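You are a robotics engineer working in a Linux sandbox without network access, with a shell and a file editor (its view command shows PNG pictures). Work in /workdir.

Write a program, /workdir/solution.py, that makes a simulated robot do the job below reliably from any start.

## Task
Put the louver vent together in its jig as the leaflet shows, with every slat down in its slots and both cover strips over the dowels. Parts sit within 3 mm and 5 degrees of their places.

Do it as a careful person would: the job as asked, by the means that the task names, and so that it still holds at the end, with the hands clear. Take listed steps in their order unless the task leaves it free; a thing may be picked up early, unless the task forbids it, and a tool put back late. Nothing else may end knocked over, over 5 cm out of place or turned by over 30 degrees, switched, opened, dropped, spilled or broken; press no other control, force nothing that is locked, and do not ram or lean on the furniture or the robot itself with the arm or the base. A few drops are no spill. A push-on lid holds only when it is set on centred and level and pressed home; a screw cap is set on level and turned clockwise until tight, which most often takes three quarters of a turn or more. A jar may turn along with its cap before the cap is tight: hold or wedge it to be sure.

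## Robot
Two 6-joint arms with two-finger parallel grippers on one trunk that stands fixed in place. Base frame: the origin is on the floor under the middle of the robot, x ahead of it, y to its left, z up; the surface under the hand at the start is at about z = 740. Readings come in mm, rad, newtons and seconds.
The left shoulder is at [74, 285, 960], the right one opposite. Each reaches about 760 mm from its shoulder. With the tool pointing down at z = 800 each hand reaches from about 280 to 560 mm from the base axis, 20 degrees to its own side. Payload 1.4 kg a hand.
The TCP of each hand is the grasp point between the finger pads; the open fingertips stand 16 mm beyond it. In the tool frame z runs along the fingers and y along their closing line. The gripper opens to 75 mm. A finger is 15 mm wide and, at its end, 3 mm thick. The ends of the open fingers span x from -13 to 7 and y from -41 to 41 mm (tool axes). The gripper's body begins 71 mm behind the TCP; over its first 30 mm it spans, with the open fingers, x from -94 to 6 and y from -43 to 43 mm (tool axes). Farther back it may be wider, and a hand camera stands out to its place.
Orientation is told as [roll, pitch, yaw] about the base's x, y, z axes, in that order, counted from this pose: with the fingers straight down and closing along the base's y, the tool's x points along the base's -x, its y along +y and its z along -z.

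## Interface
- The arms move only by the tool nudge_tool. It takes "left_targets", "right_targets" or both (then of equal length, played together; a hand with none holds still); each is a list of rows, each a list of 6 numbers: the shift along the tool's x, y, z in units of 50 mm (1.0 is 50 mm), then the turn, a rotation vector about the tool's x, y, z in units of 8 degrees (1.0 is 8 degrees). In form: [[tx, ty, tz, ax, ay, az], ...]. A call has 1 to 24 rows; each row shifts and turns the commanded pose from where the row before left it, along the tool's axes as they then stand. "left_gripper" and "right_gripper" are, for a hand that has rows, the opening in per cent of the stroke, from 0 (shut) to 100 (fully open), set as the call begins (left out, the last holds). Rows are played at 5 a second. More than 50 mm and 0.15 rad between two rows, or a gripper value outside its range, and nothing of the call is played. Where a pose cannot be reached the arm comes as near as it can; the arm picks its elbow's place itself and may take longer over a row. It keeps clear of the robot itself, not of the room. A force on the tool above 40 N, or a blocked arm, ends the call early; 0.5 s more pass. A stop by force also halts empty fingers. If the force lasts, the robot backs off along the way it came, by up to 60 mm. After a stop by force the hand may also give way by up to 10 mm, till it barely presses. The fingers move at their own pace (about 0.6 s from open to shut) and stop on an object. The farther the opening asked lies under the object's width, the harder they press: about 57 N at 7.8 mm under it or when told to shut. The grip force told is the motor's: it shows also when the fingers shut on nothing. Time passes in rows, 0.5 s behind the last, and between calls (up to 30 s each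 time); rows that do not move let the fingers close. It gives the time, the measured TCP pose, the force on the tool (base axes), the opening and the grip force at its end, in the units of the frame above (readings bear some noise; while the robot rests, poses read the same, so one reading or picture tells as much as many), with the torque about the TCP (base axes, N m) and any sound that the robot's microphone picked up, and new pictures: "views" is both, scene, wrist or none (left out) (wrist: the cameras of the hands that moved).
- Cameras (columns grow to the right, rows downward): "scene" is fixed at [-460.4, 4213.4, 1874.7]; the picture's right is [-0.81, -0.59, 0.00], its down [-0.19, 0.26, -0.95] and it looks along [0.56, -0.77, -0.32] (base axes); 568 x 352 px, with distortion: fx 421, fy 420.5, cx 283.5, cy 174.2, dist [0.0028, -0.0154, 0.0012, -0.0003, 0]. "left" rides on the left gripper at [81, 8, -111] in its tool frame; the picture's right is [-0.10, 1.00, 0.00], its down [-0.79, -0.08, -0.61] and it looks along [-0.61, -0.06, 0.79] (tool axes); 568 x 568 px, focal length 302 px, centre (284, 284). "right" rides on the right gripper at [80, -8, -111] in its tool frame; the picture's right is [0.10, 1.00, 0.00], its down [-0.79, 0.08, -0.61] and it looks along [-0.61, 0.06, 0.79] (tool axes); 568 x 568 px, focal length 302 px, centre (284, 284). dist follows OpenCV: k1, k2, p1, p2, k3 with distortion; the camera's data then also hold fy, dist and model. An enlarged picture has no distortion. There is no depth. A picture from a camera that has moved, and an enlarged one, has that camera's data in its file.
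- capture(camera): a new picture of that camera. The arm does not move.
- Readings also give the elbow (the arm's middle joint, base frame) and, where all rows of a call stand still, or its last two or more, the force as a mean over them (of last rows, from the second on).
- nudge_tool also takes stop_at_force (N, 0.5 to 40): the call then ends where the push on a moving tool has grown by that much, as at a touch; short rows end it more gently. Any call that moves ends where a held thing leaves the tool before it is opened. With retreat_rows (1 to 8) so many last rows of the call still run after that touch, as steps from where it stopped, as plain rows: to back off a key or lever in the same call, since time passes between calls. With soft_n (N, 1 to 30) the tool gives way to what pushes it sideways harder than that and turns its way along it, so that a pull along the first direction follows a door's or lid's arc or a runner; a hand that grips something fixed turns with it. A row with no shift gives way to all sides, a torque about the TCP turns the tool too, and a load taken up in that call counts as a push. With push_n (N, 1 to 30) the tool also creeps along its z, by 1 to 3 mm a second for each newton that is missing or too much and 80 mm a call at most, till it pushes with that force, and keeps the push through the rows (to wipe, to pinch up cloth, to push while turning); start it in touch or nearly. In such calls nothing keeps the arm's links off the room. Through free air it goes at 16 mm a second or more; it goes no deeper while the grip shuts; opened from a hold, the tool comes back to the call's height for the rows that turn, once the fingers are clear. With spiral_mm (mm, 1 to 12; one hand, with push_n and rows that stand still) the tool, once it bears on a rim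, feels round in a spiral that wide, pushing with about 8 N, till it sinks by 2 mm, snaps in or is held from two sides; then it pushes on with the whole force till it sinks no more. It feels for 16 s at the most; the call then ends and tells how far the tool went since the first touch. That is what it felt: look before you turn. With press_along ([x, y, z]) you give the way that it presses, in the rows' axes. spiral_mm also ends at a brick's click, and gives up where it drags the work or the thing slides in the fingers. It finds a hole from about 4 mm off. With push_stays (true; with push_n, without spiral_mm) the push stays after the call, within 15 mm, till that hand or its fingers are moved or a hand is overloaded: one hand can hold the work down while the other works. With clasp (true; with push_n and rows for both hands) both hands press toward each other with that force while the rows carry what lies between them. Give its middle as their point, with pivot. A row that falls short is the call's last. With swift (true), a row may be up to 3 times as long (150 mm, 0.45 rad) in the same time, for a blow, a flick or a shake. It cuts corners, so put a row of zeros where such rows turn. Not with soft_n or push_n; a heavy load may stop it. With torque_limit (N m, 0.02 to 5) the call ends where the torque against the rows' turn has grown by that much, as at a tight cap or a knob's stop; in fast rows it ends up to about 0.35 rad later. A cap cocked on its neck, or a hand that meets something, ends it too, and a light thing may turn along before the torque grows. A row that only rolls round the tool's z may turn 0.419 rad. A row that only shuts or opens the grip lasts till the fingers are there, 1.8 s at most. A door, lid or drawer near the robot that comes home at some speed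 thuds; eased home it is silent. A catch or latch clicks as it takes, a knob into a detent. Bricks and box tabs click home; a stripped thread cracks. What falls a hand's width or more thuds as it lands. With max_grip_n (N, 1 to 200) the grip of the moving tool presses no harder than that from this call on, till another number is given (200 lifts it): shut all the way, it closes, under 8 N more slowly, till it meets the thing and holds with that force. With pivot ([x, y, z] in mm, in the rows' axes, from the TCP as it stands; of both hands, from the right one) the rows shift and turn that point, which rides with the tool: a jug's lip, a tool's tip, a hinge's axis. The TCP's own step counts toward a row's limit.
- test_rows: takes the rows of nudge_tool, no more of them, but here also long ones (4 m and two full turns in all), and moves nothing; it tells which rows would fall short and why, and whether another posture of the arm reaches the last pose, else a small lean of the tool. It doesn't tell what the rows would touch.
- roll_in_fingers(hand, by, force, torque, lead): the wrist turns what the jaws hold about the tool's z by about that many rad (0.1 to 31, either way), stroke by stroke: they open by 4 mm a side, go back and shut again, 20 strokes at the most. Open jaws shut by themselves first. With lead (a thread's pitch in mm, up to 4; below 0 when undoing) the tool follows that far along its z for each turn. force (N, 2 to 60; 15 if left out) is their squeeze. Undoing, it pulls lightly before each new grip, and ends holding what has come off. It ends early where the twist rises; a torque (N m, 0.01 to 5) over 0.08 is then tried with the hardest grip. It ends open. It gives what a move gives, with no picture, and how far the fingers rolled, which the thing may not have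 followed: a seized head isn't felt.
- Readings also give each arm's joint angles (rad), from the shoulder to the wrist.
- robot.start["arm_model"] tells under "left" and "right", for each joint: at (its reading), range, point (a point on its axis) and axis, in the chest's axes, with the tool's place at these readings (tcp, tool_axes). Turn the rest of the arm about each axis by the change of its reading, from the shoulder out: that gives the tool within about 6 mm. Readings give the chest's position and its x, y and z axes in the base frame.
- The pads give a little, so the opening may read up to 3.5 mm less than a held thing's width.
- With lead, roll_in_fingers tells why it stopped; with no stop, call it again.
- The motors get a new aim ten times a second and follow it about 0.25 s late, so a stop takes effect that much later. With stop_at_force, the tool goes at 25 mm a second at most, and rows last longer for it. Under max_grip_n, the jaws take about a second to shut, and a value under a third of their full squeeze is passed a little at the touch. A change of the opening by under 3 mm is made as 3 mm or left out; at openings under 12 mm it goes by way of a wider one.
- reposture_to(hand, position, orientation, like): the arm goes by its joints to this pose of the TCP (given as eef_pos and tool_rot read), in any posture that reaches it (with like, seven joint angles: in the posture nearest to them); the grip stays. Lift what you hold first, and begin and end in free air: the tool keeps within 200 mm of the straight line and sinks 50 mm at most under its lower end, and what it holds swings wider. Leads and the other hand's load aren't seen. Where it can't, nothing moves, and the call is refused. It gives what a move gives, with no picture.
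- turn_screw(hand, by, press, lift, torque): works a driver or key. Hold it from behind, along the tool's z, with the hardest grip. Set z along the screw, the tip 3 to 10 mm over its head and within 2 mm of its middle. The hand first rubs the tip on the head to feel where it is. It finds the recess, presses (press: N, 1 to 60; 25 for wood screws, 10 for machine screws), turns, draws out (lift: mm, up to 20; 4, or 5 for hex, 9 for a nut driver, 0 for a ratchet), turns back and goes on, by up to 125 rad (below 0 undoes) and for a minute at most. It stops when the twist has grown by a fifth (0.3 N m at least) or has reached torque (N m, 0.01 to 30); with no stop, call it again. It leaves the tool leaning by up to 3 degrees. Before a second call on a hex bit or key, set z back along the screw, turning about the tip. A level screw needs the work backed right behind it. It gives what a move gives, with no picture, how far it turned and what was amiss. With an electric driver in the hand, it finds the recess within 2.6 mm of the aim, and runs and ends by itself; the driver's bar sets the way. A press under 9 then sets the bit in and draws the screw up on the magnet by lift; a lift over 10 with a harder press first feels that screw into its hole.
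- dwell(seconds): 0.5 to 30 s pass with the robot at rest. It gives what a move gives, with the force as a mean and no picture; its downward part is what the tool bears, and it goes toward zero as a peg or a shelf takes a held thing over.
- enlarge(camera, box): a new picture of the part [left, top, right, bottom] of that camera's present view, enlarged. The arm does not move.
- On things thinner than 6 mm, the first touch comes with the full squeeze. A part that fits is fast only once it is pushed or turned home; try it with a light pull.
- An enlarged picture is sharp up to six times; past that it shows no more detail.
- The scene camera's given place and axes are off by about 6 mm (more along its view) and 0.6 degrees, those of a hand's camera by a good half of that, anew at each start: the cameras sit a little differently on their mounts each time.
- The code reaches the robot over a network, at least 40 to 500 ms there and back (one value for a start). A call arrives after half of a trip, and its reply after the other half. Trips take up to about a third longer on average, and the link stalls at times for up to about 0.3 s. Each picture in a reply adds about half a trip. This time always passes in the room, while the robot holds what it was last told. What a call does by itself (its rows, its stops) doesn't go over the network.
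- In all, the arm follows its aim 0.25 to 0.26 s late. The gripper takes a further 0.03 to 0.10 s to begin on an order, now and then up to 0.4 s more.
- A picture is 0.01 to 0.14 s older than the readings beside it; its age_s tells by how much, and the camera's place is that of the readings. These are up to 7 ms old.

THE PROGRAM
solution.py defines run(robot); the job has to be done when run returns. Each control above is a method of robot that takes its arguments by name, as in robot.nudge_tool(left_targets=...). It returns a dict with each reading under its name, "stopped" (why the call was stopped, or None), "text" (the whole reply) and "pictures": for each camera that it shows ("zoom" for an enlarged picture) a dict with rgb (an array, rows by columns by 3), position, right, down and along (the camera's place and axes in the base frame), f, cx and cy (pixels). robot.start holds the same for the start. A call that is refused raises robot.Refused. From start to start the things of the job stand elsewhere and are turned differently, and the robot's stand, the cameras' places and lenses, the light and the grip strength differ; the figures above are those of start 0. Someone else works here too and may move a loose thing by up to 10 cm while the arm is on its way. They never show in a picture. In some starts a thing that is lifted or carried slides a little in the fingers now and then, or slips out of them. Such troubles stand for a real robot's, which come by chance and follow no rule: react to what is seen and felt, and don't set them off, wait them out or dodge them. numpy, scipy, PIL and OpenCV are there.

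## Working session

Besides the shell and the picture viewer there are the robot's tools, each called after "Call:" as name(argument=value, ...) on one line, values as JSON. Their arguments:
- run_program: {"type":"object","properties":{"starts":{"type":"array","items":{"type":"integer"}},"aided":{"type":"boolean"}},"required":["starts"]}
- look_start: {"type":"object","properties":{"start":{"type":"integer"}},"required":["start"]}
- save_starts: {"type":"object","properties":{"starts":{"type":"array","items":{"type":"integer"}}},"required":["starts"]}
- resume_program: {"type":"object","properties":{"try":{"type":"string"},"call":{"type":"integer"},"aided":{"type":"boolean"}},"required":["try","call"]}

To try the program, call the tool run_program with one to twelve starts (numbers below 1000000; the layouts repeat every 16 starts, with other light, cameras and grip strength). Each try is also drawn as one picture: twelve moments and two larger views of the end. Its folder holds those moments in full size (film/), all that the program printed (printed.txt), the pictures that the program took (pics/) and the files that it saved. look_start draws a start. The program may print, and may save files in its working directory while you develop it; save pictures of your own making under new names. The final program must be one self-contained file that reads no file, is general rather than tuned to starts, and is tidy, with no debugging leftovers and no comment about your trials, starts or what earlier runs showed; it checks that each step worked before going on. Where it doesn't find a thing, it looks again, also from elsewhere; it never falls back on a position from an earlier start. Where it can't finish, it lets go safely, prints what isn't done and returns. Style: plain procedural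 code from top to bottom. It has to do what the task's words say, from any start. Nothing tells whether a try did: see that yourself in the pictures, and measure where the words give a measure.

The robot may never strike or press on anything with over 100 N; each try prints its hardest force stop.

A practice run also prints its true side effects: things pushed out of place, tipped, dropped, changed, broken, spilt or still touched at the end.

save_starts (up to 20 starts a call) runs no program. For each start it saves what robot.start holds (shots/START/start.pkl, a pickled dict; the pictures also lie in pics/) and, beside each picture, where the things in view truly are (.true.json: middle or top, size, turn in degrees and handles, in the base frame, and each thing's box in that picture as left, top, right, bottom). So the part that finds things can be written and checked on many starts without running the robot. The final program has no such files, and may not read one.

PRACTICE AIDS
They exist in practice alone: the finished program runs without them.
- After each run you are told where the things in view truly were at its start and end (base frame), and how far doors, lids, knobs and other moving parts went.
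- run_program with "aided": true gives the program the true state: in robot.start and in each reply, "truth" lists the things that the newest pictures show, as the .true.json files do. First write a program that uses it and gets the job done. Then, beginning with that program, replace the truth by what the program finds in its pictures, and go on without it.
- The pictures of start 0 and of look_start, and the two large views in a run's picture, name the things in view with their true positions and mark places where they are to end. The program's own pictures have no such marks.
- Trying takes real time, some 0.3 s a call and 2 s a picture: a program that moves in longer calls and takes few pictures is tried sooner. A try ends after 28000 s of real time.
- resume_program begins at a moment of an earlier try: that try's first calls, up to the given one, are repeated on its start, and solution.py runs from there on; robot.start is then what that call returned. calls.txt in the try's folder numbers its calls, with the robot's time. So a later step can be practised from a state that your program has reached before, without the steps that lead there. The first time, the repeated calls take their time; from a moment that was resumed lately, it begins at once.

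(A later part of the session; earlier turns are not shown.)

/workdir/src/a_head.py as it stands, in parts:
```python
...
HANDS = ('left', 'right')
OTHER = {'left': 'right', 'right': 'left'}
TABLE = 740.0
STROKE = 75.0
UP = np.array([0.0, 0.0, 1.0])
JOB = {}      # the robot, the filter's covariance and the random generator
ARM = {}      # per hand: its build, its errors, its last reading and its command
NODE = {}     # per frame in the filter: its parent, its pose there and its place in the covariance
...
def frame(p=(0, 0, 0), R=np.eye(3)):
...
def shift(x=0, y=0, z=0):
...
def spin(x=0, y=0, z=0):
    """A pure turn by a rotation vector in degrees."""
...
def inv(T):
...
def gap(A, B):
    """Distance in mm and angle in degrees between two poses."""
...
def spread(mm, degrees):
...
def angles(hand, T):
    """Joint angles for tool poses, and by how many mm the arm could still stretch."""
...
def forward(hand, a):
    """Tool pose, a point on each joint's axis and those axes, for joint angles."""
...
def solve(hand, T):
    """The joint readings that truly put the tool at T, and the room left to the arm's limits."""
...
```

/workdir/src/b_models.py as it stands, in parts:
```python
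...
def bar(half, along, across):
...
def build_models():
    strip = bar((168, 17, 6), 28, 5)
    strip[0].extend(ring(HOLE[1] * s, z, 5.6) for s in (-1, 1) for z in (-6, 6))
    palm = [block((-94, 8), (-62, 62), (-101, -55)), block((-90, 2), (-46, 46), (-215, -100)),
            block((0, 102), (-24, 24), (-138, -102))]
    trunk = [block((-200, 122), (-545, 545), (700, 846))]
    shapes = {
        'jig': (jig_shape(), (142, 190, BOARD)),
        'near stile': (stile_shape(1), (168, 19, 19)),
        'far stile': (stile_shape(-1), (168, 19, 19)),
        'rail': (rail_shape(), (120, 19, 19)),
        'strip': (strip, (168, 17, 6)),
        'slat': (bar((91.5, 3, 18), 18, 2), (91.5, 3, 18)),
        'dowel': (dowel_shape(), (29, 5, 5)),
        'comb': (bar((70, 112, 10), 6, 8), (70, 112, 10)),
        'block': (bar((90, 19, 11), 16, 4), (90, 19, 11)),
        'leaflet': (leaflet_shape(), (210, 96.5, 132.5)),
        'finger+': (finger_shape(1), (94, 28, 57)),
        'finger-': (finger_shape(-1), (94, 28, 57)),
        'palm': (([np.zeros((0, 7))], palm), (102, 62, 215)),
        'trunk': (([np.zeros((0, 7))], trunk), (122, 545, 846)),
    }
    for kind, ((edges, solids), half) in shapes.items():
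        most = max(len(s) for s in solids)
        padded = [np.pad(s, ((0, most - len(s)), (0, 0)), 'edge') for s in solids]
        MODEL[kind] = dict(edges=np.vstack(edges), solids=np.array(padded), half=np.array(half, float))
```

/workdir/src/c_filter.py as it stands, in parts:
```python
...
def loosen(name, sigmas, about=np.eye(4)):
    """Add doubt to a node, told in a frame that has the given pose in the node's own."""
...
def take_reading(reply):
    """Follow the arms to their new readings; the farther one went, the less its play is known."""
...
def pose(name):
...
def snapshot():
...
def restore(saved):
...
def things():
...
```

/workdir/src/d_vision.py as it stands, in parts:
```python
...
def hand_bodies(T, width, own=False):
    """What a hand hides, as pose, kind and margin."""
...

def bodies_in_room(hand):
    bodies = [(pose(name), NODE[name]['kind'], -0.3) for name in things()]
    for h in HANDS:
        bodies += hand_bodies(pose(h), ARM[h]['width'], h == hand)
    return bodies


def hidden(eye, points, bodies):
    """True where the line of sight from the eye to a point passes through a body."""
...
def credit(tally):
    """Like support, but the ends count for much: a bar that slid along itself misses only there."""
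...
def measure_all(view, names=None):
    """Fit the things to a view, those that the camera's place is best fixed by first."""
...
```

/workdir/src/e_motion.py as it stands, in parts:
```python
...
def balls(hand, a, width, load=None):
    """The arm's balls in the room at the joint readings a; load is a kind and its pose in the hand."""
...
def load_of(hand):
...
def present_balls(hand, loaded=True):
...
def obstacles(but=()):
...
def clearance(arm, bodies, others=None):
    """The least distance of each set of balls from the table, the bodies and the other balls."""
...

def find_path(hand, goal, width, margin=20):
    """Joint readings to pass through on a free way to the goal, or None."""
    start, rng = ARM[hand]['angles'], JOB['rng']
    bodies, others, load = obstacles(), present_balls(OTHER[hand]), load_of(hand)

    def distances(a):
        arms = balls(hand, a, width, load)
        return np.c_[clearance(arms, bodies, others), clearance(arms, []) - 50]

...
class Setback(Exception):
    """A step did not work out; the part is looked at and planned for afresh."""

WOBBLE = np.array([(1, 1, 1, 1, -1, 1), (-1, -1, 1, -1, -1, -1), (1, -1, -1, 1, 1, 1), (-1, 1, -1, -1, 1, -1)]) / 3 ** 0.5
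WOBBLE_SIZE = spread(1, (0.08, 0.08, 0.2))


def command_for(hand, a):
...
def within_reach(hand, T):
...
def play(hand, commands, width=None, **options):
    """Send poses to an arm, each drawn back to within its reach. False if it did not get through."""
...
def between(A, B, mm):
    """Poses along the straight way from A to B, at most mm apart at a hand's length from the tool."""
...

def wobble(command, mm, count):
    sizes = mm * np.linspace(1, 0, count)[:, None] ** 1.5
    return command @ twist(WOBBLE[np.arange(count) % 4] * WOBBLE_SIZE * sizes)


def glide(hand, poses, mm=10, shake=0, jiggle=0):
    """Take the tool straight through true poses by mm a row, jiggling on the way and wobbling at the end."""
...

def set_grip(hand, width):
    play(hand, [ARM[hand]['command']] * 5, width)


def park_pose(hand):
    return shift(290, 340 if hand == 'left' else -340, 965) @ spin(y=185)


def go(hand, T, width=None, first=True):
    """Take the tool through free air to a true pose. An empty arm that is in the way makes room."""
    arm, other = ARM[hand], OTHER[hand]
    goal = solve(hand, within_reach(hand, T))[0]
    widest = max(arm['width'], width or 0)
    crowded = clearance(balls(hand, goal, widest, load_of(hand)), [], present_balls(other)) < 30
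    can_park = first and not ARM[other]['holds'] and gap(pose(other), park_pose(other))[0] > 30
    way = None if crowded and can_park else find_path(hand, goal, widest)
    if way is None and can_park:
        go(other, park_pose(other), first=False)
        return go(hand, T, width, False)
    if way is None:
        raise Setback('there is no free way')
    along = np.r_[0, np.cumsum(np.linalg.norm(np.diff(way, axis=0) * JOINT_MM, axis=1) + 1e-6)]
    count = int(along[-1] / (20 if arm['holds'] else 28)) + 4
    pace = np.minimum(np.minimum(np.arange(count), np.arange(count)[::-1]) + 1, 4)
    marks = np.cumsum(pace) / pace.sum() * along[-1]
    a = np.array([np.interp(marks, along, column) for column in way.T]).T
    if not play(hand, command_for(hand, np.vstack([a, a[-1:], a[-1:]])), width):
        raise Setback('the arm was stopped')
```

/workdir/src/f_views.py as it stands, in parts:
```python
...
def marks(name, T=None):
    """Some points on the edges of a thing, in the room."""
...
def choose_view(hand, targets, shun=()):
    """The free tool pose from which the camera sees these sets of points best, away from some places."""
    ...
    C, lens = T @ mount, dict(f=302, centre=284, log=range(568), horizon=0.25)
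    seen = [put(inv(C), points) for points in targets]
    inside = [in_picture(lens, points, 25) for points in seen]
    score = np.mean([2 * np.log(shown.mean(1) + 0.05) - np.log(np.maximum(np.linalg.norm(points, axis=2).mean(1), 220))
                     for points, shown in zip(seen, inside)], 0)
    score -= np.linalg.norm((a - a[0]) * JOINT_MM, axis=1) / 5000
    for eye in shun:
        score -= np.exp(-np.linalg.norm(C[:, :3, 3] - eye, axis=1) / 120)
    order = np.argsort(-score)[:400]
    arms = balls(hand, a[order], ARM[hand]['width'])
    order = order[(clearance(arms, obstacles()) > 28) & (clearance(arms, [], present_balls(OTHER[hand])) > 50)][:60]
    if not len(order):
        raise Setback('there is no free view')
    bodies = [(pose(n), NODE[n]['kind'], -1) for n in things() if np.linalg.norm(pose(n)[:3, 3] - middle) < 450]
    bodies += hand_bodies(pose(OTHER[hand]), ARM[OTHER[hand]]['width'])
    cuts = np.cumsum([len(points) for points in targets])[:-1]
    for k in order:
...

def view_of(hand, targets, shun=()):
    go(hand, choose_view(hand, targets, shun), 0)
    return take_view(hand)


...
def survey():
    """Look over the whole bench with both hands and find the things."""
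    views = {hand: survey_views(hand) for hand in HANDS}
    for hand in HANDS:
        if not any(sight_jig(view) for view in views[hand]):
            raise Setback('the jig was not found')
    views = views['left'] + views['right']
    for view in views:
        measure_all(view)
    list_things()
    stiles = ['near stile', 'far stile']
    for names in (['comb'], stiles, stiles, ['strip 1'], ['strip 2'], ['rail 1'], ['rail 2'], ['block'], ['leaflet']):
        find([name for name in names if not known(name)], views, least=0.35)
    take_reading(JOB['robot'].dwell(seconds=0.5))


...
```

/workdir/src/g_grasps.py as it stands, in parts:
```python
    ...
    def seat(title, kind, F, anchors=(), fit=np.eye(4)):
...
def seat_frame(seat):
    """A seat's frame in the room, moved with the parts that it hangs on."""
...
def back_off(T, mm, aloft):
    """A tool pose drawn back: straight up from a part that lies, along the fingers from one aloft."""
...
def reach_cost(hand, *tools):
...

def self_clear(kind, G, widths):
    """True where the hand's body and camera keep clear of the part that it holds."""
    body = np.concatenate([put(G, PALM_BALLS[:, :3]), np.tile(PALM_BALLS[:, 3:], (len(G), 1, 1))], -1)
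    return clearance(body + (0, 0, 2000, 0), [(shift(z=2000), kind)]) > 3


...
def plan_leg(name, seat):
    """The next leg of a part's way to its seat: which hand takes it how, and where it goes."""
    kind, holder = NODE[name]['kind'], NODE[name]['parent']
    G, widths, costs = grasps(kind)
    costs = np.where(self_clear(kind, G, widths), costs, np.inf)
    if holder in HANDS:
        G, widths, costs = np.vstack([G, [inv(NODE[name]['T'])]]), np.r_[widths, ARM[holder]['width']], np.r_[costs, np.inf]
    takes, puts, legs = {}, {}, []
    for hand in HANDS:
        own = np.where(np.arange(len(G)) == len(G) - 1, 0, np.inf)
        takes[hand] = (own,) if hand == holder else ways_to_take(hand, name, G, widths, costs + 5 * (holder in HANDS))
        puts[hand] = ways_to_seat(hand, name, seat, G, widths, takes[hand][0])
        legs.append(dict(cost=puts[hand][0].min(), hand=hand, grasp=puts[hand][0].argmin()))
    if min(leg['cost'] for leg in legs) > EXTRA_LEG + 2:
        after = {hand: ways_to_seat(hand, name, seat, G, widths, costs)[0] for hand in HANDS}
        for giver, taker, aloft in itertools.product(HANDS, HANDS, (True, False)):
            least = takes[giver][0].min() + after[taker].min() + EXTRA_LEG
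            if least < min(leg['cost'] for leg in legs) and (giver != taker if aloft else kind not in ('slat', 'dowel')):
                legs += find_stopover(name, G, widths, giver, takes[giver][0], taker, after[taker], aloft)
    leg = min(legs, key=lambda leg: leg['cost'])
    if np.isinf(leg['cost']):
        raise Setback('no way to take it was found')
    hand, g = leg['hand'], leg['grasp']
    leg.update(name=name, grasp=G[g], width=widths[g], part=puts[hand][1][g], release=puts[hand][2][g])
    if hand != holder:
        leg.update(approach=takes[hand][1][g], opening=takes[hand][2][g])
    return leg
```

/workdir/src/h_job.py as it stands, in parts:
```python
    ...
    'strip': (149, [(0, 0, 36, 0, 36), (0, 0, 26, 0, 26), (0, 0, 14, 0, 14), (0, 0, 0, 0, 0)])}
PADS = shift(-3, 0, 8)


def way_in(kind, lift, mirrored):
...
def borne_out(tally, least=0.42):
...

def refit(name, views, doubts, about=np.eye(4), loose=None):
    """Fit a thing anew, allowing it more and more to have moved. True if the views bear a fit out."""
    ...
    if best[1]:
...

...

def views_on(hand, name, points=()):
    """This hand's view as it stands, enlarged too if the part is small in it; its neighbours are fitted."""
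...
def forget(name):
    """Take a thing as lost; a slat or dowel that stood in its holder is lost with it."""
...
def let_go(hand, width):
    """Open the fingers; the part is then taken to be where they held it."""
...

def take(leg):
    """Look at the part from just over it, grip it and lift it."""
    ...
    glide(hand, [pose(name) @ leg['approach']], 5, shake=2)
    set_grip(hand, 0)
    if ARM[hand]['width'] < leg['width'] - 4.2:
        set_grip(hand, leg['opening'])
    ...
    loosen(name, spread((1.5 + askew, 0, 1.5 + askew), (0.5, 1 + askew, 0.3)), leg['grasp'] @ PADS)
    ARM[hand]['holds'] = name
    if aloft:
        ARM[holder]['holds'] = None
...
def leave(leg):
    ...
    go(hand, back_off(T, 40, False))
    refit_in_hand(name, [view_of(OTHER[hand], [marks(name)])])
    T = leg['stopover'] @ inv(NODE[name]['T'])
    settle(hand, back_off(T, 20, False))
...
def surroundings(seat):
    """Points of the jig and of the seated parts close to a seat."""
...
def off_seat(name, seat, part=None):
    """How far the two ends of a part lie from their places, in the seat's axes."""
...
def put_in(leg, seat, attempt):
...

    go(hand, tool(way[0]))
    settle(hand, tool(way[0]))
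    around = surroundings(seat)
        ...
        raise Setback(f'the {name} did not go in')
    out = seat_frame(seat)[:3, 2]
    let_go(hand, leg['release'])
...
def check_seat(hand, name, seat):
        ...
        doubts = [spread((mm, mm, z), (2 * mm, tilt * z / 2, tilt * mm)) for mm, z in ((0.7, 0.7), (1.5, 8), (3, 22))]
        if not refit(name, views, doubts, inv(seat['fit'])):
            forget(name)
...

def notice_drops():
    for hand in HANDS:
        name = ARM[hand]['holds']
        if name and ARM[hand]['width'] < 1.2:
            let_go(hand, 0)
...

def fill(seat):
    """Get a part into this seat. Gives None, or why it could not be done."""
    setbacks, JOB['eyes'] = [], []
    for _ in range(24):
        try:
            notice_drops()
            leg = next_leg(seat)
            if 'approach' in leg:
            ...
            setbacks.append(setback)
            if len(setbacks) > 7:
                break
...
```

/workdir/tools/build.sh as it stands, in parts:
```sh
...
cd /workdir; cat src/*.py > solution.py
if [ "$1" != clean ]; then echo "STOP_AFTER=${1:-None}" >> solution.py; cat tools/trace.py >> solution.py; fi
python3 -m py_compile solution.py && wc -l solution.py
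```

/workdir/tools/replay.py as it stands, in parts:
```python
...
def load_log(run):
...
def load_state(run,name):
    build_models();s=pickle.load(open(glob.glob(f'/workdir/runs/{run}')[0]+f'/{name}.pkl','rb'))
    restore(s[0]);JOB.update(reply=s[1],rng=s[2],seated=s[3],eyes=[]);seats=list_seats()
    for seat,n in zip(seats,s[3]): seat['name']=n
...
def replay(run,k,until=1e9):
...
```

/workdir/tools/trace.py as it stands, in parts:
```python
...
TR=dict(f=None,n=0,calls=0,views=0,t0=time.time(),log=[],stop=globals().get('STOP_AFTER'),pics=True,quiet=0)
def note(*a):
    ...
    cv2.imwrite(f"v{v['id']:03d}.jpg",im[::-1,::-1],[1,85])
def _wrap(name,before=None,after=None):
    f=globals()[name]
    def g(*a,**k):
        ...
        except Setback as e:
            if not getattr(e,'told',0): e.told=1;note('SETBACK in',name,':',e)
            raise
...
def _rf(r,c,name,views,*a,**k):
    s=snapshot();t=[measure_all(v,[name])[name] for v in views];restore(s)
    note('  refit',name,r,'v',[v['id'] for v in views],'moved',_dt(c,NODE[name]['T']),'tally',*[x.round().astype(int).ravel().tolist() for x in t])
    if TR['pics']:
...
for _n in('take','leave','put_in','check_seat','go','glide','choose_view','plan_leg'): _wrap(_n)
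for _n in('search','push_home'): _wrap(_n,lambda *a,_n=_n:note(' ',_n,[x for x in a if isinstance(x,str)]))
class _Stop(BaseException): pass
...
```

```bash
cd /workdir && python3 - <<'EOF'
import re
p='src/e_motion.py';s=open(p).read()
s=s.replace("""WOBBLE = np.array([(1, 1, 1, 1, -1, 1), (-1, -1, 1, -1, -1, -1), (1, -1, -1, 1, 1, 1), (-1, 1, -1, -1, 1, -1)]) / 3 ** 0.5
WOBBLE_SIZE = spread(1, (0.08, 0.08, 0.2))
""","""WOBBLE = np.radians([0.6, 1, -1.3, 1, 0.9, 0.9])    # at each joint, a good deal more than its friction holds
""")
a=s.index("def wobble(command");b=s.index("def set_grip")
s=s[:a]+'''def glide(hand, poses, mm=10, jiggle=0, shake=0):
    """Take the tool straight through true poses by mm a row, jiggling on the way and wobbling at the end."""
    commands = [ARM[hand]['command']]
    for T in poses:
        commands.extend(between(commands[-1], command_for(hand, solve(hand, T)[0]), mm))
    fading = np.linspace(max(shake, jiggle), 0, 2 + int(11 * max(shake, jiggle)))
    sizes = np.r_[np.full(len(commands) - 1, jiggle), fading]
    a = angles(hand, np.array(commands[1:] + commands[-1:] * len(fading)))[0]
    if not play(hand, forward(hand, a + np.outer(sizes * (-1) ** np.arange(len(a)), WOBBLE))[0]):
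        raise Setback('the arm was stopped')


def settle(hand, T, mm=10, within=1.0):
    """Bring the tool to rest at a true pose in free air."""
    arm = ARM[hand]
    for count in range(4):
        glide(hand, [T], mm, shake=1)
        turned = Rotation.from_matrix(arm['command'][:3, :3] @ arm['read'][:3, :3].T).as_rotvec()
        bias = np.r_[(arm['command'] - arm['read'])[:3, 3], turned]
        arm['bias'] = arm['bias'] + (bias - arm['bias']) * (0.6 if count else 1)
        far, degrees = gap(pose(hand), T)
        if far < within * (1 + count / 4) and degrees < 0.4 * within:
            break


'''+s[b:]
a=s.index("def park_pose");b=s.index("    along = np.r_[0, np.cumsum")
s=s[:a]+'''def park(hand):
    """Fold an arm and swing it out to its side, as far as there is room."""
    swing = np.array([60, 45, 30, 10, 80]) * np.sign(ARM[hand]['base'][1])
    T = frame(ARM[hand]['base'] + 965 * UP) @ spin(z=swing) @ shift(x=235) @ spin(y=185)
    T = T[np.argmax(clearance(balls(hand, solve(hand, T)[0], STROKE, load_of(hand)), obstacles()) > 30)]
    if gap(pose(hand), T)[0] > 30:
        go(hand, T, first=False)


def go(hand, T, width=None, first=True):
    """Take the tool through free air to a true pose. An empty arm that is in the way makes room."""
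    arm, other = ARM[hand], OTHER[hand]
    goal = solve(hand, within_reach(hand, T))[0]
    widest = max(arm['width'], width or 0)
    crowded = clearance(balls(hand, goal, widest, load_of(hand)), [], present_balls(other)) < 30
    can_park = first and not ARM[other]['holds']
    way = None if crowded and can_park else find_path(hand, goal, widest, 20)
    if way is None and can_park:
        park(other)
        return go(hand, T, width, False)
    way = find_path(hand, goal, widest, 10) if way is None else way
    if way is None:
        raise Setback('there is no free way')
'''+s[b:]
s=s.replace("def find_path(hand, goal, width, margin=20):","def find_path(hand, goal, width, margin):")
open(p,'w').write(s)
EOF
cat > /tmp/t2.py <<'EOF'
exec(open('/workdir/tools/dev.py').read());exec(open('/workdir/tools/replay.py').read())
s,seats=load_state('009_start14','state02')
L=load_log('009_start14');take_reading(L[177][2])
ARM['right']['holds']='rail 2'
G=frame(R=np.eye(3))
leg=None
ARM['right']['holds']=None
EOF
grep -n "park_pose\|shake=\|jiggle=\|settle(" src/*.py
```

```text
src/e_motion.py:167:def glide(hand, poses, mm=10, jiggle=0, shake=0):
src/e_motion.py:179:def settle(hand, T, mm=10, within=1.0):
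src/e_motion.py:183:        glide(hand, [T], mm, shake=1)
src/h_job.py:94:    settle(hand, within_reach(hand, back_off(pose(name) @ leg['approach'], 30, aloft)))
src/h_job.py:95:    glide(hand, [pose(name) @ leg['approach']], 5, shake=2)
src/h_job.py:112:        glide(hand, [back_off(pose(hand), 25, False)], 4, jiggle=1)
src/h_job.py:113:        settle(hand, within_reach(hand, back_off(pose(name) @ leg['grasp'], 35, False)))
src/h_job.py:123:        settle(hand, T)
src/h_job.py:128:    settle(hand, back_off(T, 20, False))
src/h_job.py:160:    settle(hand, tool(way[0]))
src/h_job.py:166:    settle(hand, tool(way[1]), 4, 5)
src/h_job.py:167:    glide(hand, tool(way[2:]), 1.5, jiggle=1 + 0.4 * attempt)
src/h_job.py:169:    glide(hand, [tool(shift(z=-press) @ way[-1])], 2, shake=2)
src/h_job.py:172:            glide(hand, [tool(shift(z=-depth)), tool(shift(z=-press) @ way[-1])], 0.8, shake=2, jiggle=jiggle)
src/h_job.py:175:        glide(hand, [tool(way[1]), tool(way[0])], 3, jiggle=1.5)
src/h_job.py:191:    settle(hand, over, 4)
src/h_job.py:192:    glide(hand, [down], 1.5, shake=2, jiggle=0.7)
src/h_job.py:282:        go(hand, park_pose(hand))
```

```bash
cd /workdir && python3 - <<'EOF'
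p='src/f_views.py';s=open(p).read()
a=s.index("    order = np.argsort(-score)[:400]");b=s.index("def view_of")
s=s[:a]+'''    ranked, free, others = np.argsort(-score), [], present_balls(OTHER[hand])
    while len(ranked) and len(free) < 120:
        batch, ranked = ranked[:300], ranked[300:]
        arms = balls(hand, a[batch], ARM[hand]['width'])
        free.extend(batch[(clearance(arms, obstacles()) > 28) & (clearance(arms, [], others) > 50)])
    if not free:
        raise Setback('there is no free view')
    bodies = bodies_in_room(hand, own=False) + [(frame(ball[:3]), 'link', 0) for ball in others[2:13]]
    cuts = np.cumsum([len(points) for points in targets])[:-1]
    for k in free:
        clear = np.split(~hidden(C[k, :3, 3], everything, bodies + hand_bodies(T[k], 0, True)), cuts)
        score[k] += np.mean([2 * np.log((open_ & shown[k]).mean() + 0.05) for open_, shown in zip(clear, inside)])
    return T[max(free, key=lambda k: score[k])]


'''+s[b:]
open(p,'w').write(s)
p='src/d_vision.py';s=open(p).read()
s=s.replace('''def bodies_in_room(hand):
    bodies = [(pose(name), NODE[name]['kind'], -0.3) for name in things()]
    for h in HANDS:
        bodies += hand_bodies(pose(h), ARM[h]['width'], h == hand)
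    return bodies
''','''def bodies_in_room(hand, own=True):
    """What may hide things from a hand's camera, with or without its own fingers."""
    bodies = [(pose(name), NODE[name]['kind'], -0.3) for name in things()] + [(np.eye(4), 'trunk', 0)]
    bodies += hand_bodies(pose(OTHER[hand]), ARM[OTHER[hand]]['width'])
    return bodies + hand_bodies(pose(hand), ARM[hand]['width'], True) * own
''')
open(p,'w').write(s)
p='src/b_models.py';s=open(p).read()
s=s.replace("""        'trunk': ((""","""        'link': (bar((34, 34, 34), 1, 1), (34, 34, 34)),
        'trunk': ((""")
open(p,'w').write(s)

p='src/h_job.py';s=open(p).read()
a=s.index("def refit(name");b=s.index("def views_on")
s=s[:a]+'''def refit(name, views, doubts, about=np.eye(4), loose=None, slides=()):
    """Fit a thing anew, allowing it more and more to have moved. Gives the best tally that is borne out."""
    saved, best = snapshot(), (0, None, None)
    for k, (doubt, slide) in enumerate([(doubt, 0) for doubt in doubts] + [(doubts[-1], slide) for slide in slides]):
        NODE[name]['T'] = NODE[name]['T'] @ shift(slide)
        loosen(loose or name, doubt, about)
        tally = sum(measure_all(view, [name])[name] for view in views)
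        score = credit(tally) - 0.03 * min(k, 4)
        if borne_out(tally) and score > best[0] and (tally[1, 0] > 6 or not slide):
            best = score, snapshot(), tally
        restore(saved)
        if best[0] > 0.65:
            break
    if best[1]:
        restore(best[1])
    take_reading(views[-1]['reply'])
    return best[2]


def refit_in_hand(name, views, slides=()):
    """A held part can slide on the pads and swing about them. True if it is seen."""
    doubts = [spread((mm, 0.1, mm), (0.2, degrees, 0.2)) for mm, degrees in ((0.7, 0.7), (4, 4), (13, 11))]
    return refit(name, views, doubts, inv(NODE[name]['T']) @ PADS, slides=slides) is not None


'''+s[b:]
a=s.index("def take(leg)");b=s.index("    set_grip(hand, 0)\n    if ARM[hand]['width'] <")
s=s[:a]+'''def still_there(hand, name):
    """Look whether a part lies where it lay. A bar's end has to be seen, if need be from elsewhere."""
    holder, views = NODE[name]['parent'], views_on(hand, name)
    if holder in HANDS:
        return refit_in_hand(name, views)
    doubts, loose = [spread(0.7, 0.3), spread(3, 1.5)], name if holder == 'jig' else holder
    tally = refit(name, views, doubts, loose=loose)
    if tally is None or tally[1, 1] < 4:
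        go(hand, choose_view(hand, [marks(name)]))
        tally = refit(name, views_on(hand, name), doubts, loose=loose)
    if tally is None:
        forget(name)
    return tally is not None


def take(leg):
    """Look at the part from just over it, grip it and lift it."""
    hand, name = leg['hand'], leg['name']
    holder = NODE[name]['parent']
    aloft = holder in HANDS

    def tool(mm):
        return within_reach(hand, back_off(pose(name) @ leg['approach'], mm, aloft))

    go(hand, tool(70), leg['opening'])
    if not still_there(hand, name):
        raise Setback(f'the {name} was not where it had been')
    if gap(pose(hand), tool(70))[0] > 25:
        go(hand, tool(70))
    settle(hand, tool(30), within=1.5)
    glide(hand, [pose(name) @ leg['approach']], 5, jiggle=0.5)
'''+s[b:]
s=s.replace("""    ARM[hand]['holds'] = name
""","""    ARM[hand].update(holds=name, misses=0)
""")
s=s.replace("""        glide(hand, [back_off(pose(hand), 25, False)], 4, jiggle=1)
        settle(hand, within_reach(hand, back_off(pose(name) @ leg['grasp'], 35, False)))
""","""        start = pose(hand)
        glide(hand, [back_off(start, 28, False)], 4, jiggle=0.5)
        glide(hand, [within_reach(hand, back_off(start, 70, False))])
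""")
s=s.replace("""    refit_in_hand(name, [view_of(OTHER[hand], [marks(name)])])
""","""    refit_in_hand(name, [view_of(OTHER[hand], [marks(name)])], SLIDES)
""")
s=s.replace("PADS = shift(-3, 0, 8)\n","PADS = shift(-3, 0, 8)\nSLIDES = (28, -28, 56, -56, 84, -84)\n")
a=s.index("    go(hand, tool(way[0]))\n    settle");b=s.index("    out = seat_frame(seat)[:3, 2]")
s=s[:a]+'''    ARM[hand]['misses'] += 1
    go(hand, tool(way[0]))
    settle(hand, tool(way[0]), within=3)
    around = surroundings(seat)
    post = choose_view(OTHER[hand], [marks(name), around], JOB['eyes'])
    JOB['eyes'].append((post @ NODE[OTHER[hand] + ' camera']['T'])[:3, 3])
    go(OTHER[hand], post, 0)
    if not refit_in_hand(name, views_on(OTHER[hand], name, [around]) + views_on(hand, name, [around]), SLIDES):
        raise Setback(f'the {name} was not seen in the hand')
    if gap(pose(hand), tool(way[0]))[0] > 12:
        raise Setback(f'the {name} had slid in the fingers')
    settle(hand, tool(way[1]), 5)
    glide(hand, tool(way[2:]), 1.5, jiggle=0.5 + 0.1 * min(attempt, 3))
    press = 7 if kind in ('near stile', 'far stile', 'rail') else 4 * (kind != 'slat')
    glide(hand, [tool(shift(z=-press) @ way[-1])], 2, shake=0.6)
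    for depth, jiggle in ((10, 1), (18, 1.5)):
        if off_seat(name, seat, part)[:, 2].max() > 2.5:
            glide(hand, [tool(shift(z=-depth)), tool(shift(z=-press) @ way[-1])], 0.8, jiggle)
    refit_in_hand(name, views_on(OTHER[hand], name, [around]))
    if off_seat(name, seat, part)[:, 2].max() > (8 if kind in ('slat', 'dowel', 'strip') else 4):
        glide(hand, [tool(way[1]), tool(way[0])], 3, jiggle=0.6)
        raise Setback(f'the {name} did not go in')
'''+s[b:]
s=s.replace("""    settle(hand, over, 4)
    glide(hand, [down], 1.5, shake=2, jiggle=0.7)
""","""    settle(hand, over, 6)
    glide(hand, [down], 1.5, jiggle=0.5)
""")
s=s.replace("if not refit(name, views, doubts, inv(seat['fit'])):","if refit(name, views, doubts, inv(seat['fit'])) is None:")
s=s.replace('''def notice_drops():
    for hand in HANDS:
''','''def notice_drops():
    take_reading(JOB['robot'].dwell(seconds=0.5))
    for hand in HANDS:
''')
s=s.replace('''def fill(seat):
    """Get a part into this seat. Gives None, or why it could not be done."""
    setbacks, JOB['eyes'] = [], []
    for _ in range(24):
        try:
            notice_drops()
''','''def put_away(hand):
    """Lower what a hand still holds onto a free place of the bench, and let go."""
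    name, rng = ARM[hand]['holds'], JOB['rng']
    low = marks(name)[:, 2].min() - TABLE
    T = frame(rng.uniform((-300, -300, -low), (300, 300, -low), (3000, 3))) @ pose(hand)
    T[:, :3, :3] = spin(z=rng.uniform(-90, 90, len(T)))[:, :3, :3] @ T[:, :3, :3]
    T = T[reach_cost(hand, T, back_off(T, 60, False)) < np.inf]
    arms = balls(hand, solve(hand, back_off(T, 12, False))[0], ARM[hand]['width'] + 18, load_of(hand))
    T = T[np.argmax(np.minimum(clearance(arms, obstacles()), 10) - np.linalg.norm(T[:, :3, 3] - pose(hand)[:3, 3], axis=1) / 300)]
    go(hand, back_off(T, 50, False))
    glide(hand, [back_off(T, -4, False)], 4)
    let_go(hand, ARM[hand]['width'] + 18)
    glide(hand, [back_off(T, 60, False)])


def fill(seat):
    """Get a part into this seat. Gives None, or why it could not be done."""
    JOB.update(eyes=[], setbacks=[])
    setbacks = JOB['setbacks']
    for _ in range(30):
        try:
            notice_drops()
''')
s=s.replace("if len(setbacks) > 7:","if len(setbacks) > 11:")
s=s.replace('''    for hand in HANDS:
        go(hand, park_pose(hand))''','''    for hand in HANDS:
        try:
            if ARM[hand]['holds']:
                put_away(hand)
            park(hand)
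        except Setback as setback:
            print(f'The {hand} hand was not drawn back: {setback}.')''')
open(p,'w').write(s)

p='src/g_grasps.py';s=open(p).read()
s=s.replace("""    costs = np.where(self_clear(kind, G, widths), costs, np.inf)
""","""    costs = np.where(self_clear(kind, G), costs + JOB['rng'].uniform(0, len(JOB['setbacks']), len(G)), np.inf)
""").replace("def self_clear(kind, G, widths):","def self_clear(kind, G):")
s=s.replace("""        legs.append(dict(cost=puts[hand][0].min(), hand=hand, grasp=puts[hand][0].argmin()))
""","""        misses = ARM[hand]['misses'] if hand == holder else 0
        legs.append(dict(cost=puts[hand][0].min() + misses ** 2, hand=hand, grasp=puts[hand][0].argmin()))
""")
open(p,'w').write(s)

p='tools/trace.py';s=open(p).read()
s=s.replace("""note('SETBACK in',name,':',e)""","""note('SETBACK in',name,':',e);_dump(f"sb{TR['calls']:04d}",(name,a,k))""")
s=s.replace("def _wrap(name,","def _dump(fn,x=None): pickle.dump((snapshot(),JOB['reply'],JOB['rng'],JOB['seated'],TR['calls'],TR['views'],x),open(fn+'.pkl','wb'))\ndef _wrap(name,")
s=s.replace("""note('  refit',name,r,'v'""","""note('  refit',name,r is not None,'v'""")
s=s.replace("for _n in('search','push_home')","for _n in('search','push_home','put_away','park')")
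open(p,'w').write(s)
p='tools/replay.py';s=open(p).read()
s=s.replace("eyes=[])","eyes=[],setbacks=[])")
open(p,'w').write(s)
EOF
sed -i "s/JOB.update(seated/JOB.update(setbacks=[],seated/" tools/plans.py; cat tools/plans.py; tools/build.sh; cat runs/009_start14/calls.txt | tail -3
```

```text
exec(open('/workdir/tools/dev.py').read())
build_models()
def tell(leg):
    G=leg['grasp'];k=NODE[leg['name']]['kind'];z=G[:3,2]
    p=np.degrees(np.arctan2(-G[0,0] ,-G[0,2])) if k=='dowel' else np.degrees(np.arcsin(G[0,2]))
    o=f"{leg['hand'][0].upper()}{leg['cost']:.0f}"
    if k!='dowel': o+=f"({put(G,[(0,0,16)])[0,0]:.0f},{p:.0f})"
    if 'approach' in leg and k not in('dowel','slat'):
        e=min(gap(leg['approach'],S@G)[1] for S in symmetries(k))
        if e>1:o+=f'~{e:.0f}'
    if 'stopover' not in leg and k not in('dowel',):
        e=leg['part'][2,3]
        if e>1.6 or (k!='slat' and e>.1):o+=f'^{e:.0f}'
    return o+('' if 'stopover' not in leg else 'air' if leg['aloft'] else 'tab')
for s in map(int,sys.argv[1:]):
    st,JOB['reply']=pickle.load(open(f'/tmp/state{s}.pkl','rb'));restore(st);JOB['rng']=np.random.default_rng(1);done=[];out=[];t=time.time()
    for seat in list_seats():
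        legs=[]
        for n in [n for n in things() if NODE[n]['kind']==seat['kind'] and n not in done][:2]:
            try: legs.append(plan_leg(n,seat))
            except Setback: pass
        if not legs: out.append('NONE');n=[n for n in things() if NODE[n]['kind']==seat['kind'] and n not in done][0]
        else: leg=min(legs,key=lambda l:l['cost']);n=leg['name'];out.append(tell(leg))
        done.append(n);seat['name']=n;set_node(n,'jig',seat['frame']@seat['fit'],np.zeros(6))
    print(s,pose('jig')[:2,3].round(),' '.join(out),round(time.time()-t))
1970 solution.py
178 432.2 s nudge_tool
179 437.6 s nudge_tool
180 439.4 s nudge_tool
```

Call:
run_program(starts=[14,8,1,3], aided=true)

```text
start 14: the program ran to its end; ended at 550 s after 227 calls; force stops 0; side effects: none; picture: runs/011_start14/film.png
truly, at the start (base frame, mm): slotted stile middle [361.0, 310.0, 759.0], turned -4.0 degrees; short rail middle [458.0, -300.0, 759.0], turned -91.0 degrees; cover strip middle [377.0, 443.0, 746.0], turned -1.0 degrees; slotted stile middle [390.0, 379.0, 759.0], turned -1.0 degrees; short rail middle [635.0, -261.0, 759.0], turned -118.0 degrees; cover strip middle [421.0, 541.0, 746.0], turned -167.0 degrees; louver slat middle [200.0, -233.0, 766.0], turned 178.0 degrees; louver slat middle [228.0, -235.0, 766.0], turned 176.0 degrees; louver slat middle [256.0, -237.0, 766.0], turned 176.0 degrees; louver slat middle [284.0, -239.0, 766.0], turned 178.0 degrees; louver slat middle [312.0, -241.0, 766.0], turned 178.0 degrees; louver slat middle [340.0, -243.0, 766.0], turned 176.0 degrees; louver slat middle [368.0, -245.0, 766.0], turned 178.0 degrees; louver slat middle [396.0, -247.0, 766.0], turned 178.0 degrees; dowel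 middle [235.0, -383.0, 774.0], turned -93.0 degrees; dowel middle [280.0, -385.0, 774.0], turned -93.0 degrees
truly, at the end (base frame, mm): slotted stile middle [259.0, 69.0, 771.0], turned -90.0 degrees; short rail middle [458.0, -300.0, 759.0], turned -91.0 degrees; cover strip middle [377.0, 443.0, 746.0], turned -1.0 degrees; slotted stile middle [461.0, 70.0, 771.0], turned -90.0 degrees; short rail middle [580.0, -253.0, 759.0], turned -119.0 degrees; cover strip middle [421.0, 541.0, 746.0], turned -167.0 degrees; louver slat middle [200.0, -233.0, 766.0], turned 178.0 degrees; louver slat middle [228.0, -235.0, 766.0], turned 176.0 degrees; louver slat middle [256.0, -237.0, 766.0], turned 176.0 degrees; louver slat middle [284.0, -239.0, 766.0], turned 178.0 degrees; louver slat middle [312.0, -241.0, 766.0], turned 178.0 degrees; louver slat middle [340.0, -243.0, 766.0], turned 176.0 degrees; louver slat middle [368.0, -245.0, 766.0], turned 178.0 degrees; louver slat middle [396.0, -247.0, 766.0], turned 178.0 degrees; dowel middle [235.0, -383.0, 774.0], turned -93.0 degrees; dowel middle [280.0, -385.0, 774.0], turned -93.0 degrees
Not done: the left rail and what follows it; there is no free way.
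seated 2

start 8: the program ran to its end; ended at 1160 s after 432 calls; force stops 0; side effects: none; picture: runs/011_start8/film.png
truly, at the start (base frame, mm): slotted stile middle [526.0, 78.0, 759.0], turned -89.0 degrees; short rail middle [491.0, -271.0, 759.0], turned -95.0 degrees; cover strip middle [424.0, 434.0, 746.0], turned 0.0 degrees; slotted stile middle [366.0, 341.0, 759.0], turned -8.0 degrees; short rail middle [664.0, -325.0, 759.0], turned 46.0 degrees; cover strip middle [424.0, 551.0, 746.0], turned -20.0 degrees; louver slat middle [197.0, -249.0, 766.0], turned 90.0 degrees; louver slat middle [225.0, -248.0, 766.0], turned 90.0 degrees; louver slat middle [253.0, -246.0, 766.0], turned 90.0 degrees; louver slat middle [281.0, -245.0, 766.0], turned 90.0 degrees; louver slat middle [309.0, -244.0, 766.0], turned 90.0 degrees; louver slat middle [337.0, -242.0, 766.0], turned 90.0 degrees; louver slat middle [365.0, -241.0, 766.0], turned 90.0 degrees; louver slat middle [393.0, -239.0, 766.0], turned 90.0 degrees; dowel middle [257.0, -383.0, 774.0], turned -110.0 degrees; dowel middle [299.0, -399.0, 774.0], turned -110.0 degrees
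truly, at the end (base frame, mm): slotted stile middle [258.0, 70.0, 771.0], turned -90.0 degrees; short rail middle [359.0, -80.0, 771.0], turned 180.0 degrees; cover strip middle [424.0, 434.0, 746.0], turned 0.0 degrees; slotted stile middle [461.0, 69.0, 771.0], turned -90.0 degrees; short rail middle [358.0, 190.0, 786.0], turned 156.0 degrees; cover strip middle [424.0, 551.0, 746.0], turned -20.0 degrees; louver slat middle [197.0, -249.0, 766.0], turned 90.0 degrees; louver slat middle [225.0, -248.0, 766.0], turned 90.0 degrees; louver slat middle [253.0, -246.0, 766.0], turned 90.0 degrees; louver slat middle [281.0, -245.0, 766.0], turned 90.0 degrees; louver slat middle [309.0, -244.0, 766.0], turned 90.0 degrees; louver slat middle [337.0, -242.0, 766.0], turned 90.0 degrees; louver slat middle [365.0, -241.0, 766.0], turned 90.0 degrees; louver slat middle [393.0, -239.0, 766.0], turned 90.0 degrees; dowel middle [257.0, -383.0, 774.0], turned -110.0 degrees; dowel middle [299.0, -399.0, 774.0], turned -110.0 degrees
Not done: the far left dowel and what follows it; the dowel 4 was not where it had been.
seated 4

start 1: the program ran to its end; ended at 522 s after 205 calls; force stops 0; side effects: none; picture: runs/011_start1/film.png
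truly, at the start (base frame, mm): slotted stile middle [388.0, 331.0, 759.0], turned 0.0 degrees; short rail middle [480.0, -295.0, 759.0], turned -90.0 degrees; cover strip middle [405.0, 468.0, 746.0], turned 0.0 degrees; slotted stile middle [395.0, 394.0, 759.0], turned 0.0 degrees; short rail middle [558.0, -304.0, 759.0], turned 94.0 degrees; cover strip middle [498.0, 547.0, 746.0], turned -7.0 degrees; louver slat middle [202.0, -241.0, 766.0], turned 178.0 degrees; louver slat middle [230.0, -239.0, 766.0], turned 177.0 degrees; louver slat middle [258.0, -237.0, 766.0], turned 179.0 degrees; louver slat middle [285.0, -235.0, 766.0], turned 178.0 degrees; louver slat middle [313.0, -233.0, 766.0], turned 178.0 degrees; louver slat middle [341.0, -231.0, 766.0], turned 176.0 degrees; louver slat middle [369.0, -229.0, 766.0], turned 178.0 degrees; louver slat middle [397.0, -227.0, 766.0], turned 178.0 degrees; dowel middle [218.0, -409.0, 774.0], turned -112.0 degrees; dowel middle [260.0, -426.0, 774.0], turned -112.0 degrees
truly, at the end (base frame, mm): slotted stile middle [259.0, 70.0, 771.0], turned -90.0 degrees; short rail middle [371.0, 326.0, 759.0], turned 21.0 degrees; cover strip middle [405.0, 468.0, 746.0], turned 0.0 degrees; slotted stile middle [462.0, 70.0, 771.0], turned -90.0 degrees; short rail middle [558.0, -304.0, 759.0], turned 94.0 degrees; cover strip middle [498.0, 547.0, 746.0], turned -7.0 degrees; louver slat middle [202.0, -241.0, 766.0], turned 178.0 degrees; louver slat middle [230.0, -239.0, 766.0], turned 177.0 degrees; louver slat middle [258.0, -237.0, 766.0], turned 179.0 degrees; louver slat middle [285.0, -235.0, 766.0], turned 178.0 degrees; louver slat middle [313.0, -233.0, 766.0], turned 178.0 degrees; louver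 slat middle [341.0, -231.0, 766.0], turned 176.0 degrees; louver slat middle [369.0, -229.0, 766.0], turned 178.0 degrees; louver slat middle [397.0, -227.0, 766.0], turned 178.0 degrees; dowel middle [218.0, -409.0, 774.0], turned -112.0 degrees; dowel middle [260.0, -426.0, 774.0], turned -112.0 degrees
Not done: the left rail and what follows it; the arm was stopped.
The left hand was not drawn back: the arm was stopped.
seated 2

start 3: the program ran to its end; ended at 1504 s after 714 calls; force stops 0; side effects: lv rail on the floor; lv rail on the floor; picture: runs/011_start3/film.png
truly, at the start (base frame, mm): slotted stile middle [510.0, 323.0, 759.0], turned 3.0 degrees; short rail middle [469.0, -478.0, 759.0], turned -2.0 degrees; cover strip middle [520.0, 453.0, 746.0], turned 0.0 degrees; slotted stile middle [506.0, 399.0, 759.0], turned -1.0 degrees; short rail middle [730.0, -306.0, 759.0], turned -146.0 degrees; cover strip middle [622.0, 582.0, 746.0], turned -163.0 degrees; louver slat middle [375.0, -218.0, 766.0], turned 90.0 degrees; louver slat middle [403.0, -219.0, 766.0], turned 179.0 degrees; louver slat middle [431.0, -220.0, 766.0], turned 90.0 degrees; louver slat middle [459.0, -221.0, 766.0], turned 90.0 degrees; louver slat middle [487.0, -221.0, 766.0], turned 90.0 degrees; louver slat middle [515.0, -222.0, 766.0], turned 90.0 degrees; louver slat middle [543.0, -223.0, 766.0], turned 90.0 degrees; louver slat middle [571.0, -224.0, 766.0], turned 90.0 degrees; dowel middle [417.0, -356.0, 774.0], turned -93.0 degrees; dowel middle [462.0, -358.0, 774.0], turned -93.0 degrees
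truly, at the end (base frame, mm): slotted stile middle [409.0, 71.0, 771.0], turned -90.0 degrees; short rail middle [243.0, -160.0, 47.0], turned 153.0 degrees; cover strip middle [520.0, 453.0, 746.0], turned 0.0 degrees; slotted stile middle [611.0, 69.0, 771.0], turned -90.0 degrees; short rail middle [104.0, -334.0, 19.0], turned 37.0 degrees; cover strip middle [622.0, 582.0, 746.0], turned -163.0 degrees; louver slat middle [375.0, -218.0, 766.0], turned 90.0 degrees; louver slat middle [403.0, -219.0, 766.0], turned 179.0 degrees; louver slat middle [431.0, -220.0, 766.0], turned 90.0 degrees; louver slat middle [459.0, -221.0, 766.0], turned 90.0 degrees; louver slat middle [487.0, -221.0, 766.0], turned 90.0 degrees; louver slat middle [515.0, -222.0, 766.0], turned 90.0 degrees; louver slat middle [543.0, -223.0, 766.0], turned 90.0 degrees; louver slat middle [571.0, -224.0, 766.0], turned 90.0 degrees; dowel middle [417.0, -356.0, 774.0], turned -93.0 degrees; dowel middle [462.0, -358.0, 774.0], turned -93.0 degrees
Not done: the left rail and what follows it; the rail 1 was not where it had been.
seated 2
```

```bash
cd /workdir/runs && awk '/SEAT 2/,0' 011_start14/trace.txt | cut -c1-190 | head -24; echo; awk '/SEAT 2/,0' 011_start1/trace.txt | cut -c1-190 | head -40
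```

```text
[120] SEAT 2 left rail t=219 cpu=20
[121] LEG rail 1 right cost 3.5 tip [-15.9   0.    1.9] z [0.71, 0.0, -0.71] open 58 askew 0 lift 1.0 rel 54
[125]   refit rail 1 True v [34] moved [-0.1  0.5 -0.3 -0.   0.  -0.1] tally [55, 59, 0, 0]
[129]   refit rail 1 True v [36] moved [ 0.2  0.1  0.1 -0.2 -0.1  0.2] tally [40, 44, 12, 19]
[134]   settle r 4 [ 0.6  1.  -0.6 -0.1  0.2 -0.1]
[136]   grip r 0 -> 37.4 57.4N
[140]   refit rail 1 True v [37] moved [ 2.2 -0.   3.   0.2 -0.2 -0.3] tally [43, 56, 4, 7]
[141] LEG rail 1 right cost 1.6 tip [-18.2  -0.1  -1. ] z [0.71, 0.0, -0.71] lift 1.0 rel 53
[141]   park ['left']
[143] SETBACK in go : there is no free way
[144] LEG rail 1 right cost 2.6 tip [-18.2  -0.1  -1. ] z [0.71, 0.0, -0.71] lift 1.0 rel 53
[144]   park ['left']
[144] SETBACK in go : there is no free way
[145] LEG rail 1 right cost 5.6 tip [-18.2  -0.1  -1. ] z [0.71, 0.0, -0.71] lift 1.0 rel 53
[145]   park ['left']
[145] SETBACK in go : there is no free way
[146] LEG rail 1 right cost 10.6 tip [-18.2  -0.1  -1. ] z [0.71, 0.0, -0.71] lift 1.0 rel 53
[146]   park ['left']
[146] SETBACK in go : there is no free way
[147] LEG rail 1 right cost 11.5 tip [-18.2  -0.1  -1. ] z [0.71, 0.0, -0.71] stop [555.   97.2 759. ] aloft False
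[147]   park ['left']
[147] SETBACK in go : there is no free way
[148] LEG rail 1 right cost 10.8 tip [-18.2  -0.1  -1. ] z [0.71, 0.0, -0.71] stop [540.9  98.5 759. ] aloft False
[148]   park ['left']

[121] SEAT 2 left rail t=231 cpu=21
[122] LEG rail 2 right cost 3.4 tip [-16.1   0.    0.4] z [-0.41, 0.0, -0.91] open 58 askew 0 lift 1.9 rel 54
[126]   refit rail 2 True v [36] moved [-0.7 -0.5  0.5  0.  -0.   0.1] tally [45, 49, 11, 12]
[129]   grip r 0 -> 37.8 56.3N
[133]   refit rail 2 True v [37] moved [-0.2 -0.  -1.  -0.1  0.   0.1] tally [21, 24, 4, 6]
[134] LEG rail 2 right cost 2.9 tip [-15.8   0.1   1.4] z [-0.41, 0.0, -0.91] lift 1.9 rel 54
[134]   park ['left']
[136] SETBACK in go : there is no free way
[137] LEG rail 2 right cost 3.9 tip [-15.8   0.1   1.4] z [-0.41, 0.0, -0.91] lift 1.9 rel 54
[137]   park ['left']
[137] SETBACK in go : there is no free way
[138] LEG rail 2 right cost 6.9 tip [-15.8   0.1   1.4] z [-0.41, 0.0, -0.91] lift 1.9 rel 54
[138]   park ['left']
[138] SETBACK in go : there is no free way
[139] LEG rail 2 right cost 10.8 tip [-15.8   0.1   1.4] z [-0.41, 0.0, -0.91] stop [ 482.7 -324.6  759. ] aloft False
[139]   park ['left']
[139] SETBACK in go : there is no free way
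[140] LEG rail 2 right cost 11.9 tip [-15.8   0.1   1.4] z [-0.41, 0.0, -0.91] lift 1.9 rel 54
[140]   park ['left']
[140] SETBACK in go : there is no free way
[141] LEG rail 2 right cost 11.0 tip [-15.8   0.1   1.4] z [-0.41, 0.0, -0.91] stop [ 479.5 -423.3  759. ] aloft False
[141]   park ['left']
[141] SETBACK in go : there is no free way
[142] LEG rail 2 right cost 10.8 tip [-15.8   0.1   1.4] z [-0.41, 0.0, -0.91] stop [ 446.9 -349.7  759. ] aloft False
[147]   refit rail 2 True v [38] moved [ 0.6 -0.1 -0.5  0.   0.2 -0.2] tally [27, 45, 15, 24]
[151]   grip r 56 -> 55.7 0.1N
[153] LEG rail 2 right cost 3.4 tip [-31.4   0.    1.9] z [0.71, 0.0, -0.71] open 58 askew 0 lift 0.0 rel 54
[158]   refit rail 2 True v [40] moved [-1.8 -0.3  1.  -1.1 -0.3  0.1] tally [57, 68, 2, 3]
[161]   refit rail 2 True v [41] moved [ 2.   1.3 -0.2  1.7  0.3  0.1] tally [69, 91, 15, 25]
[166]   grip r 0 -> 37.5 56.9N
[170]   refit rail 2 True v [42] moved [ 2.6  0.1 -0.3  0.5  0.1  0.2] tally [42, 55, 2, 4]
[171] LEG rail 2 right cost 1.2 tip [-33.9  -0.    2.2] z [0.71, -0.01, -0.71] lift 0.0 rel 54
[171]   park ['left']
[173] SETBACK in go : there is no free way
[174] LEG rail 2 right cost 2.2 tip [-33.9  -0.    2.2] z [0.71, -0.01, -0.71] lift 0.0 rel 54
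[174]   park ['left']
[174] SETBACK in go : there is no free way
[175] LEG rail 2 right cost 5.2 tip [-33.9  -0.    2.2] z [0.71, -0.01, -0.71] lift 0.0 rel 54
[175]   park ['left']
[175] SETBACK in go : there is no free way
```

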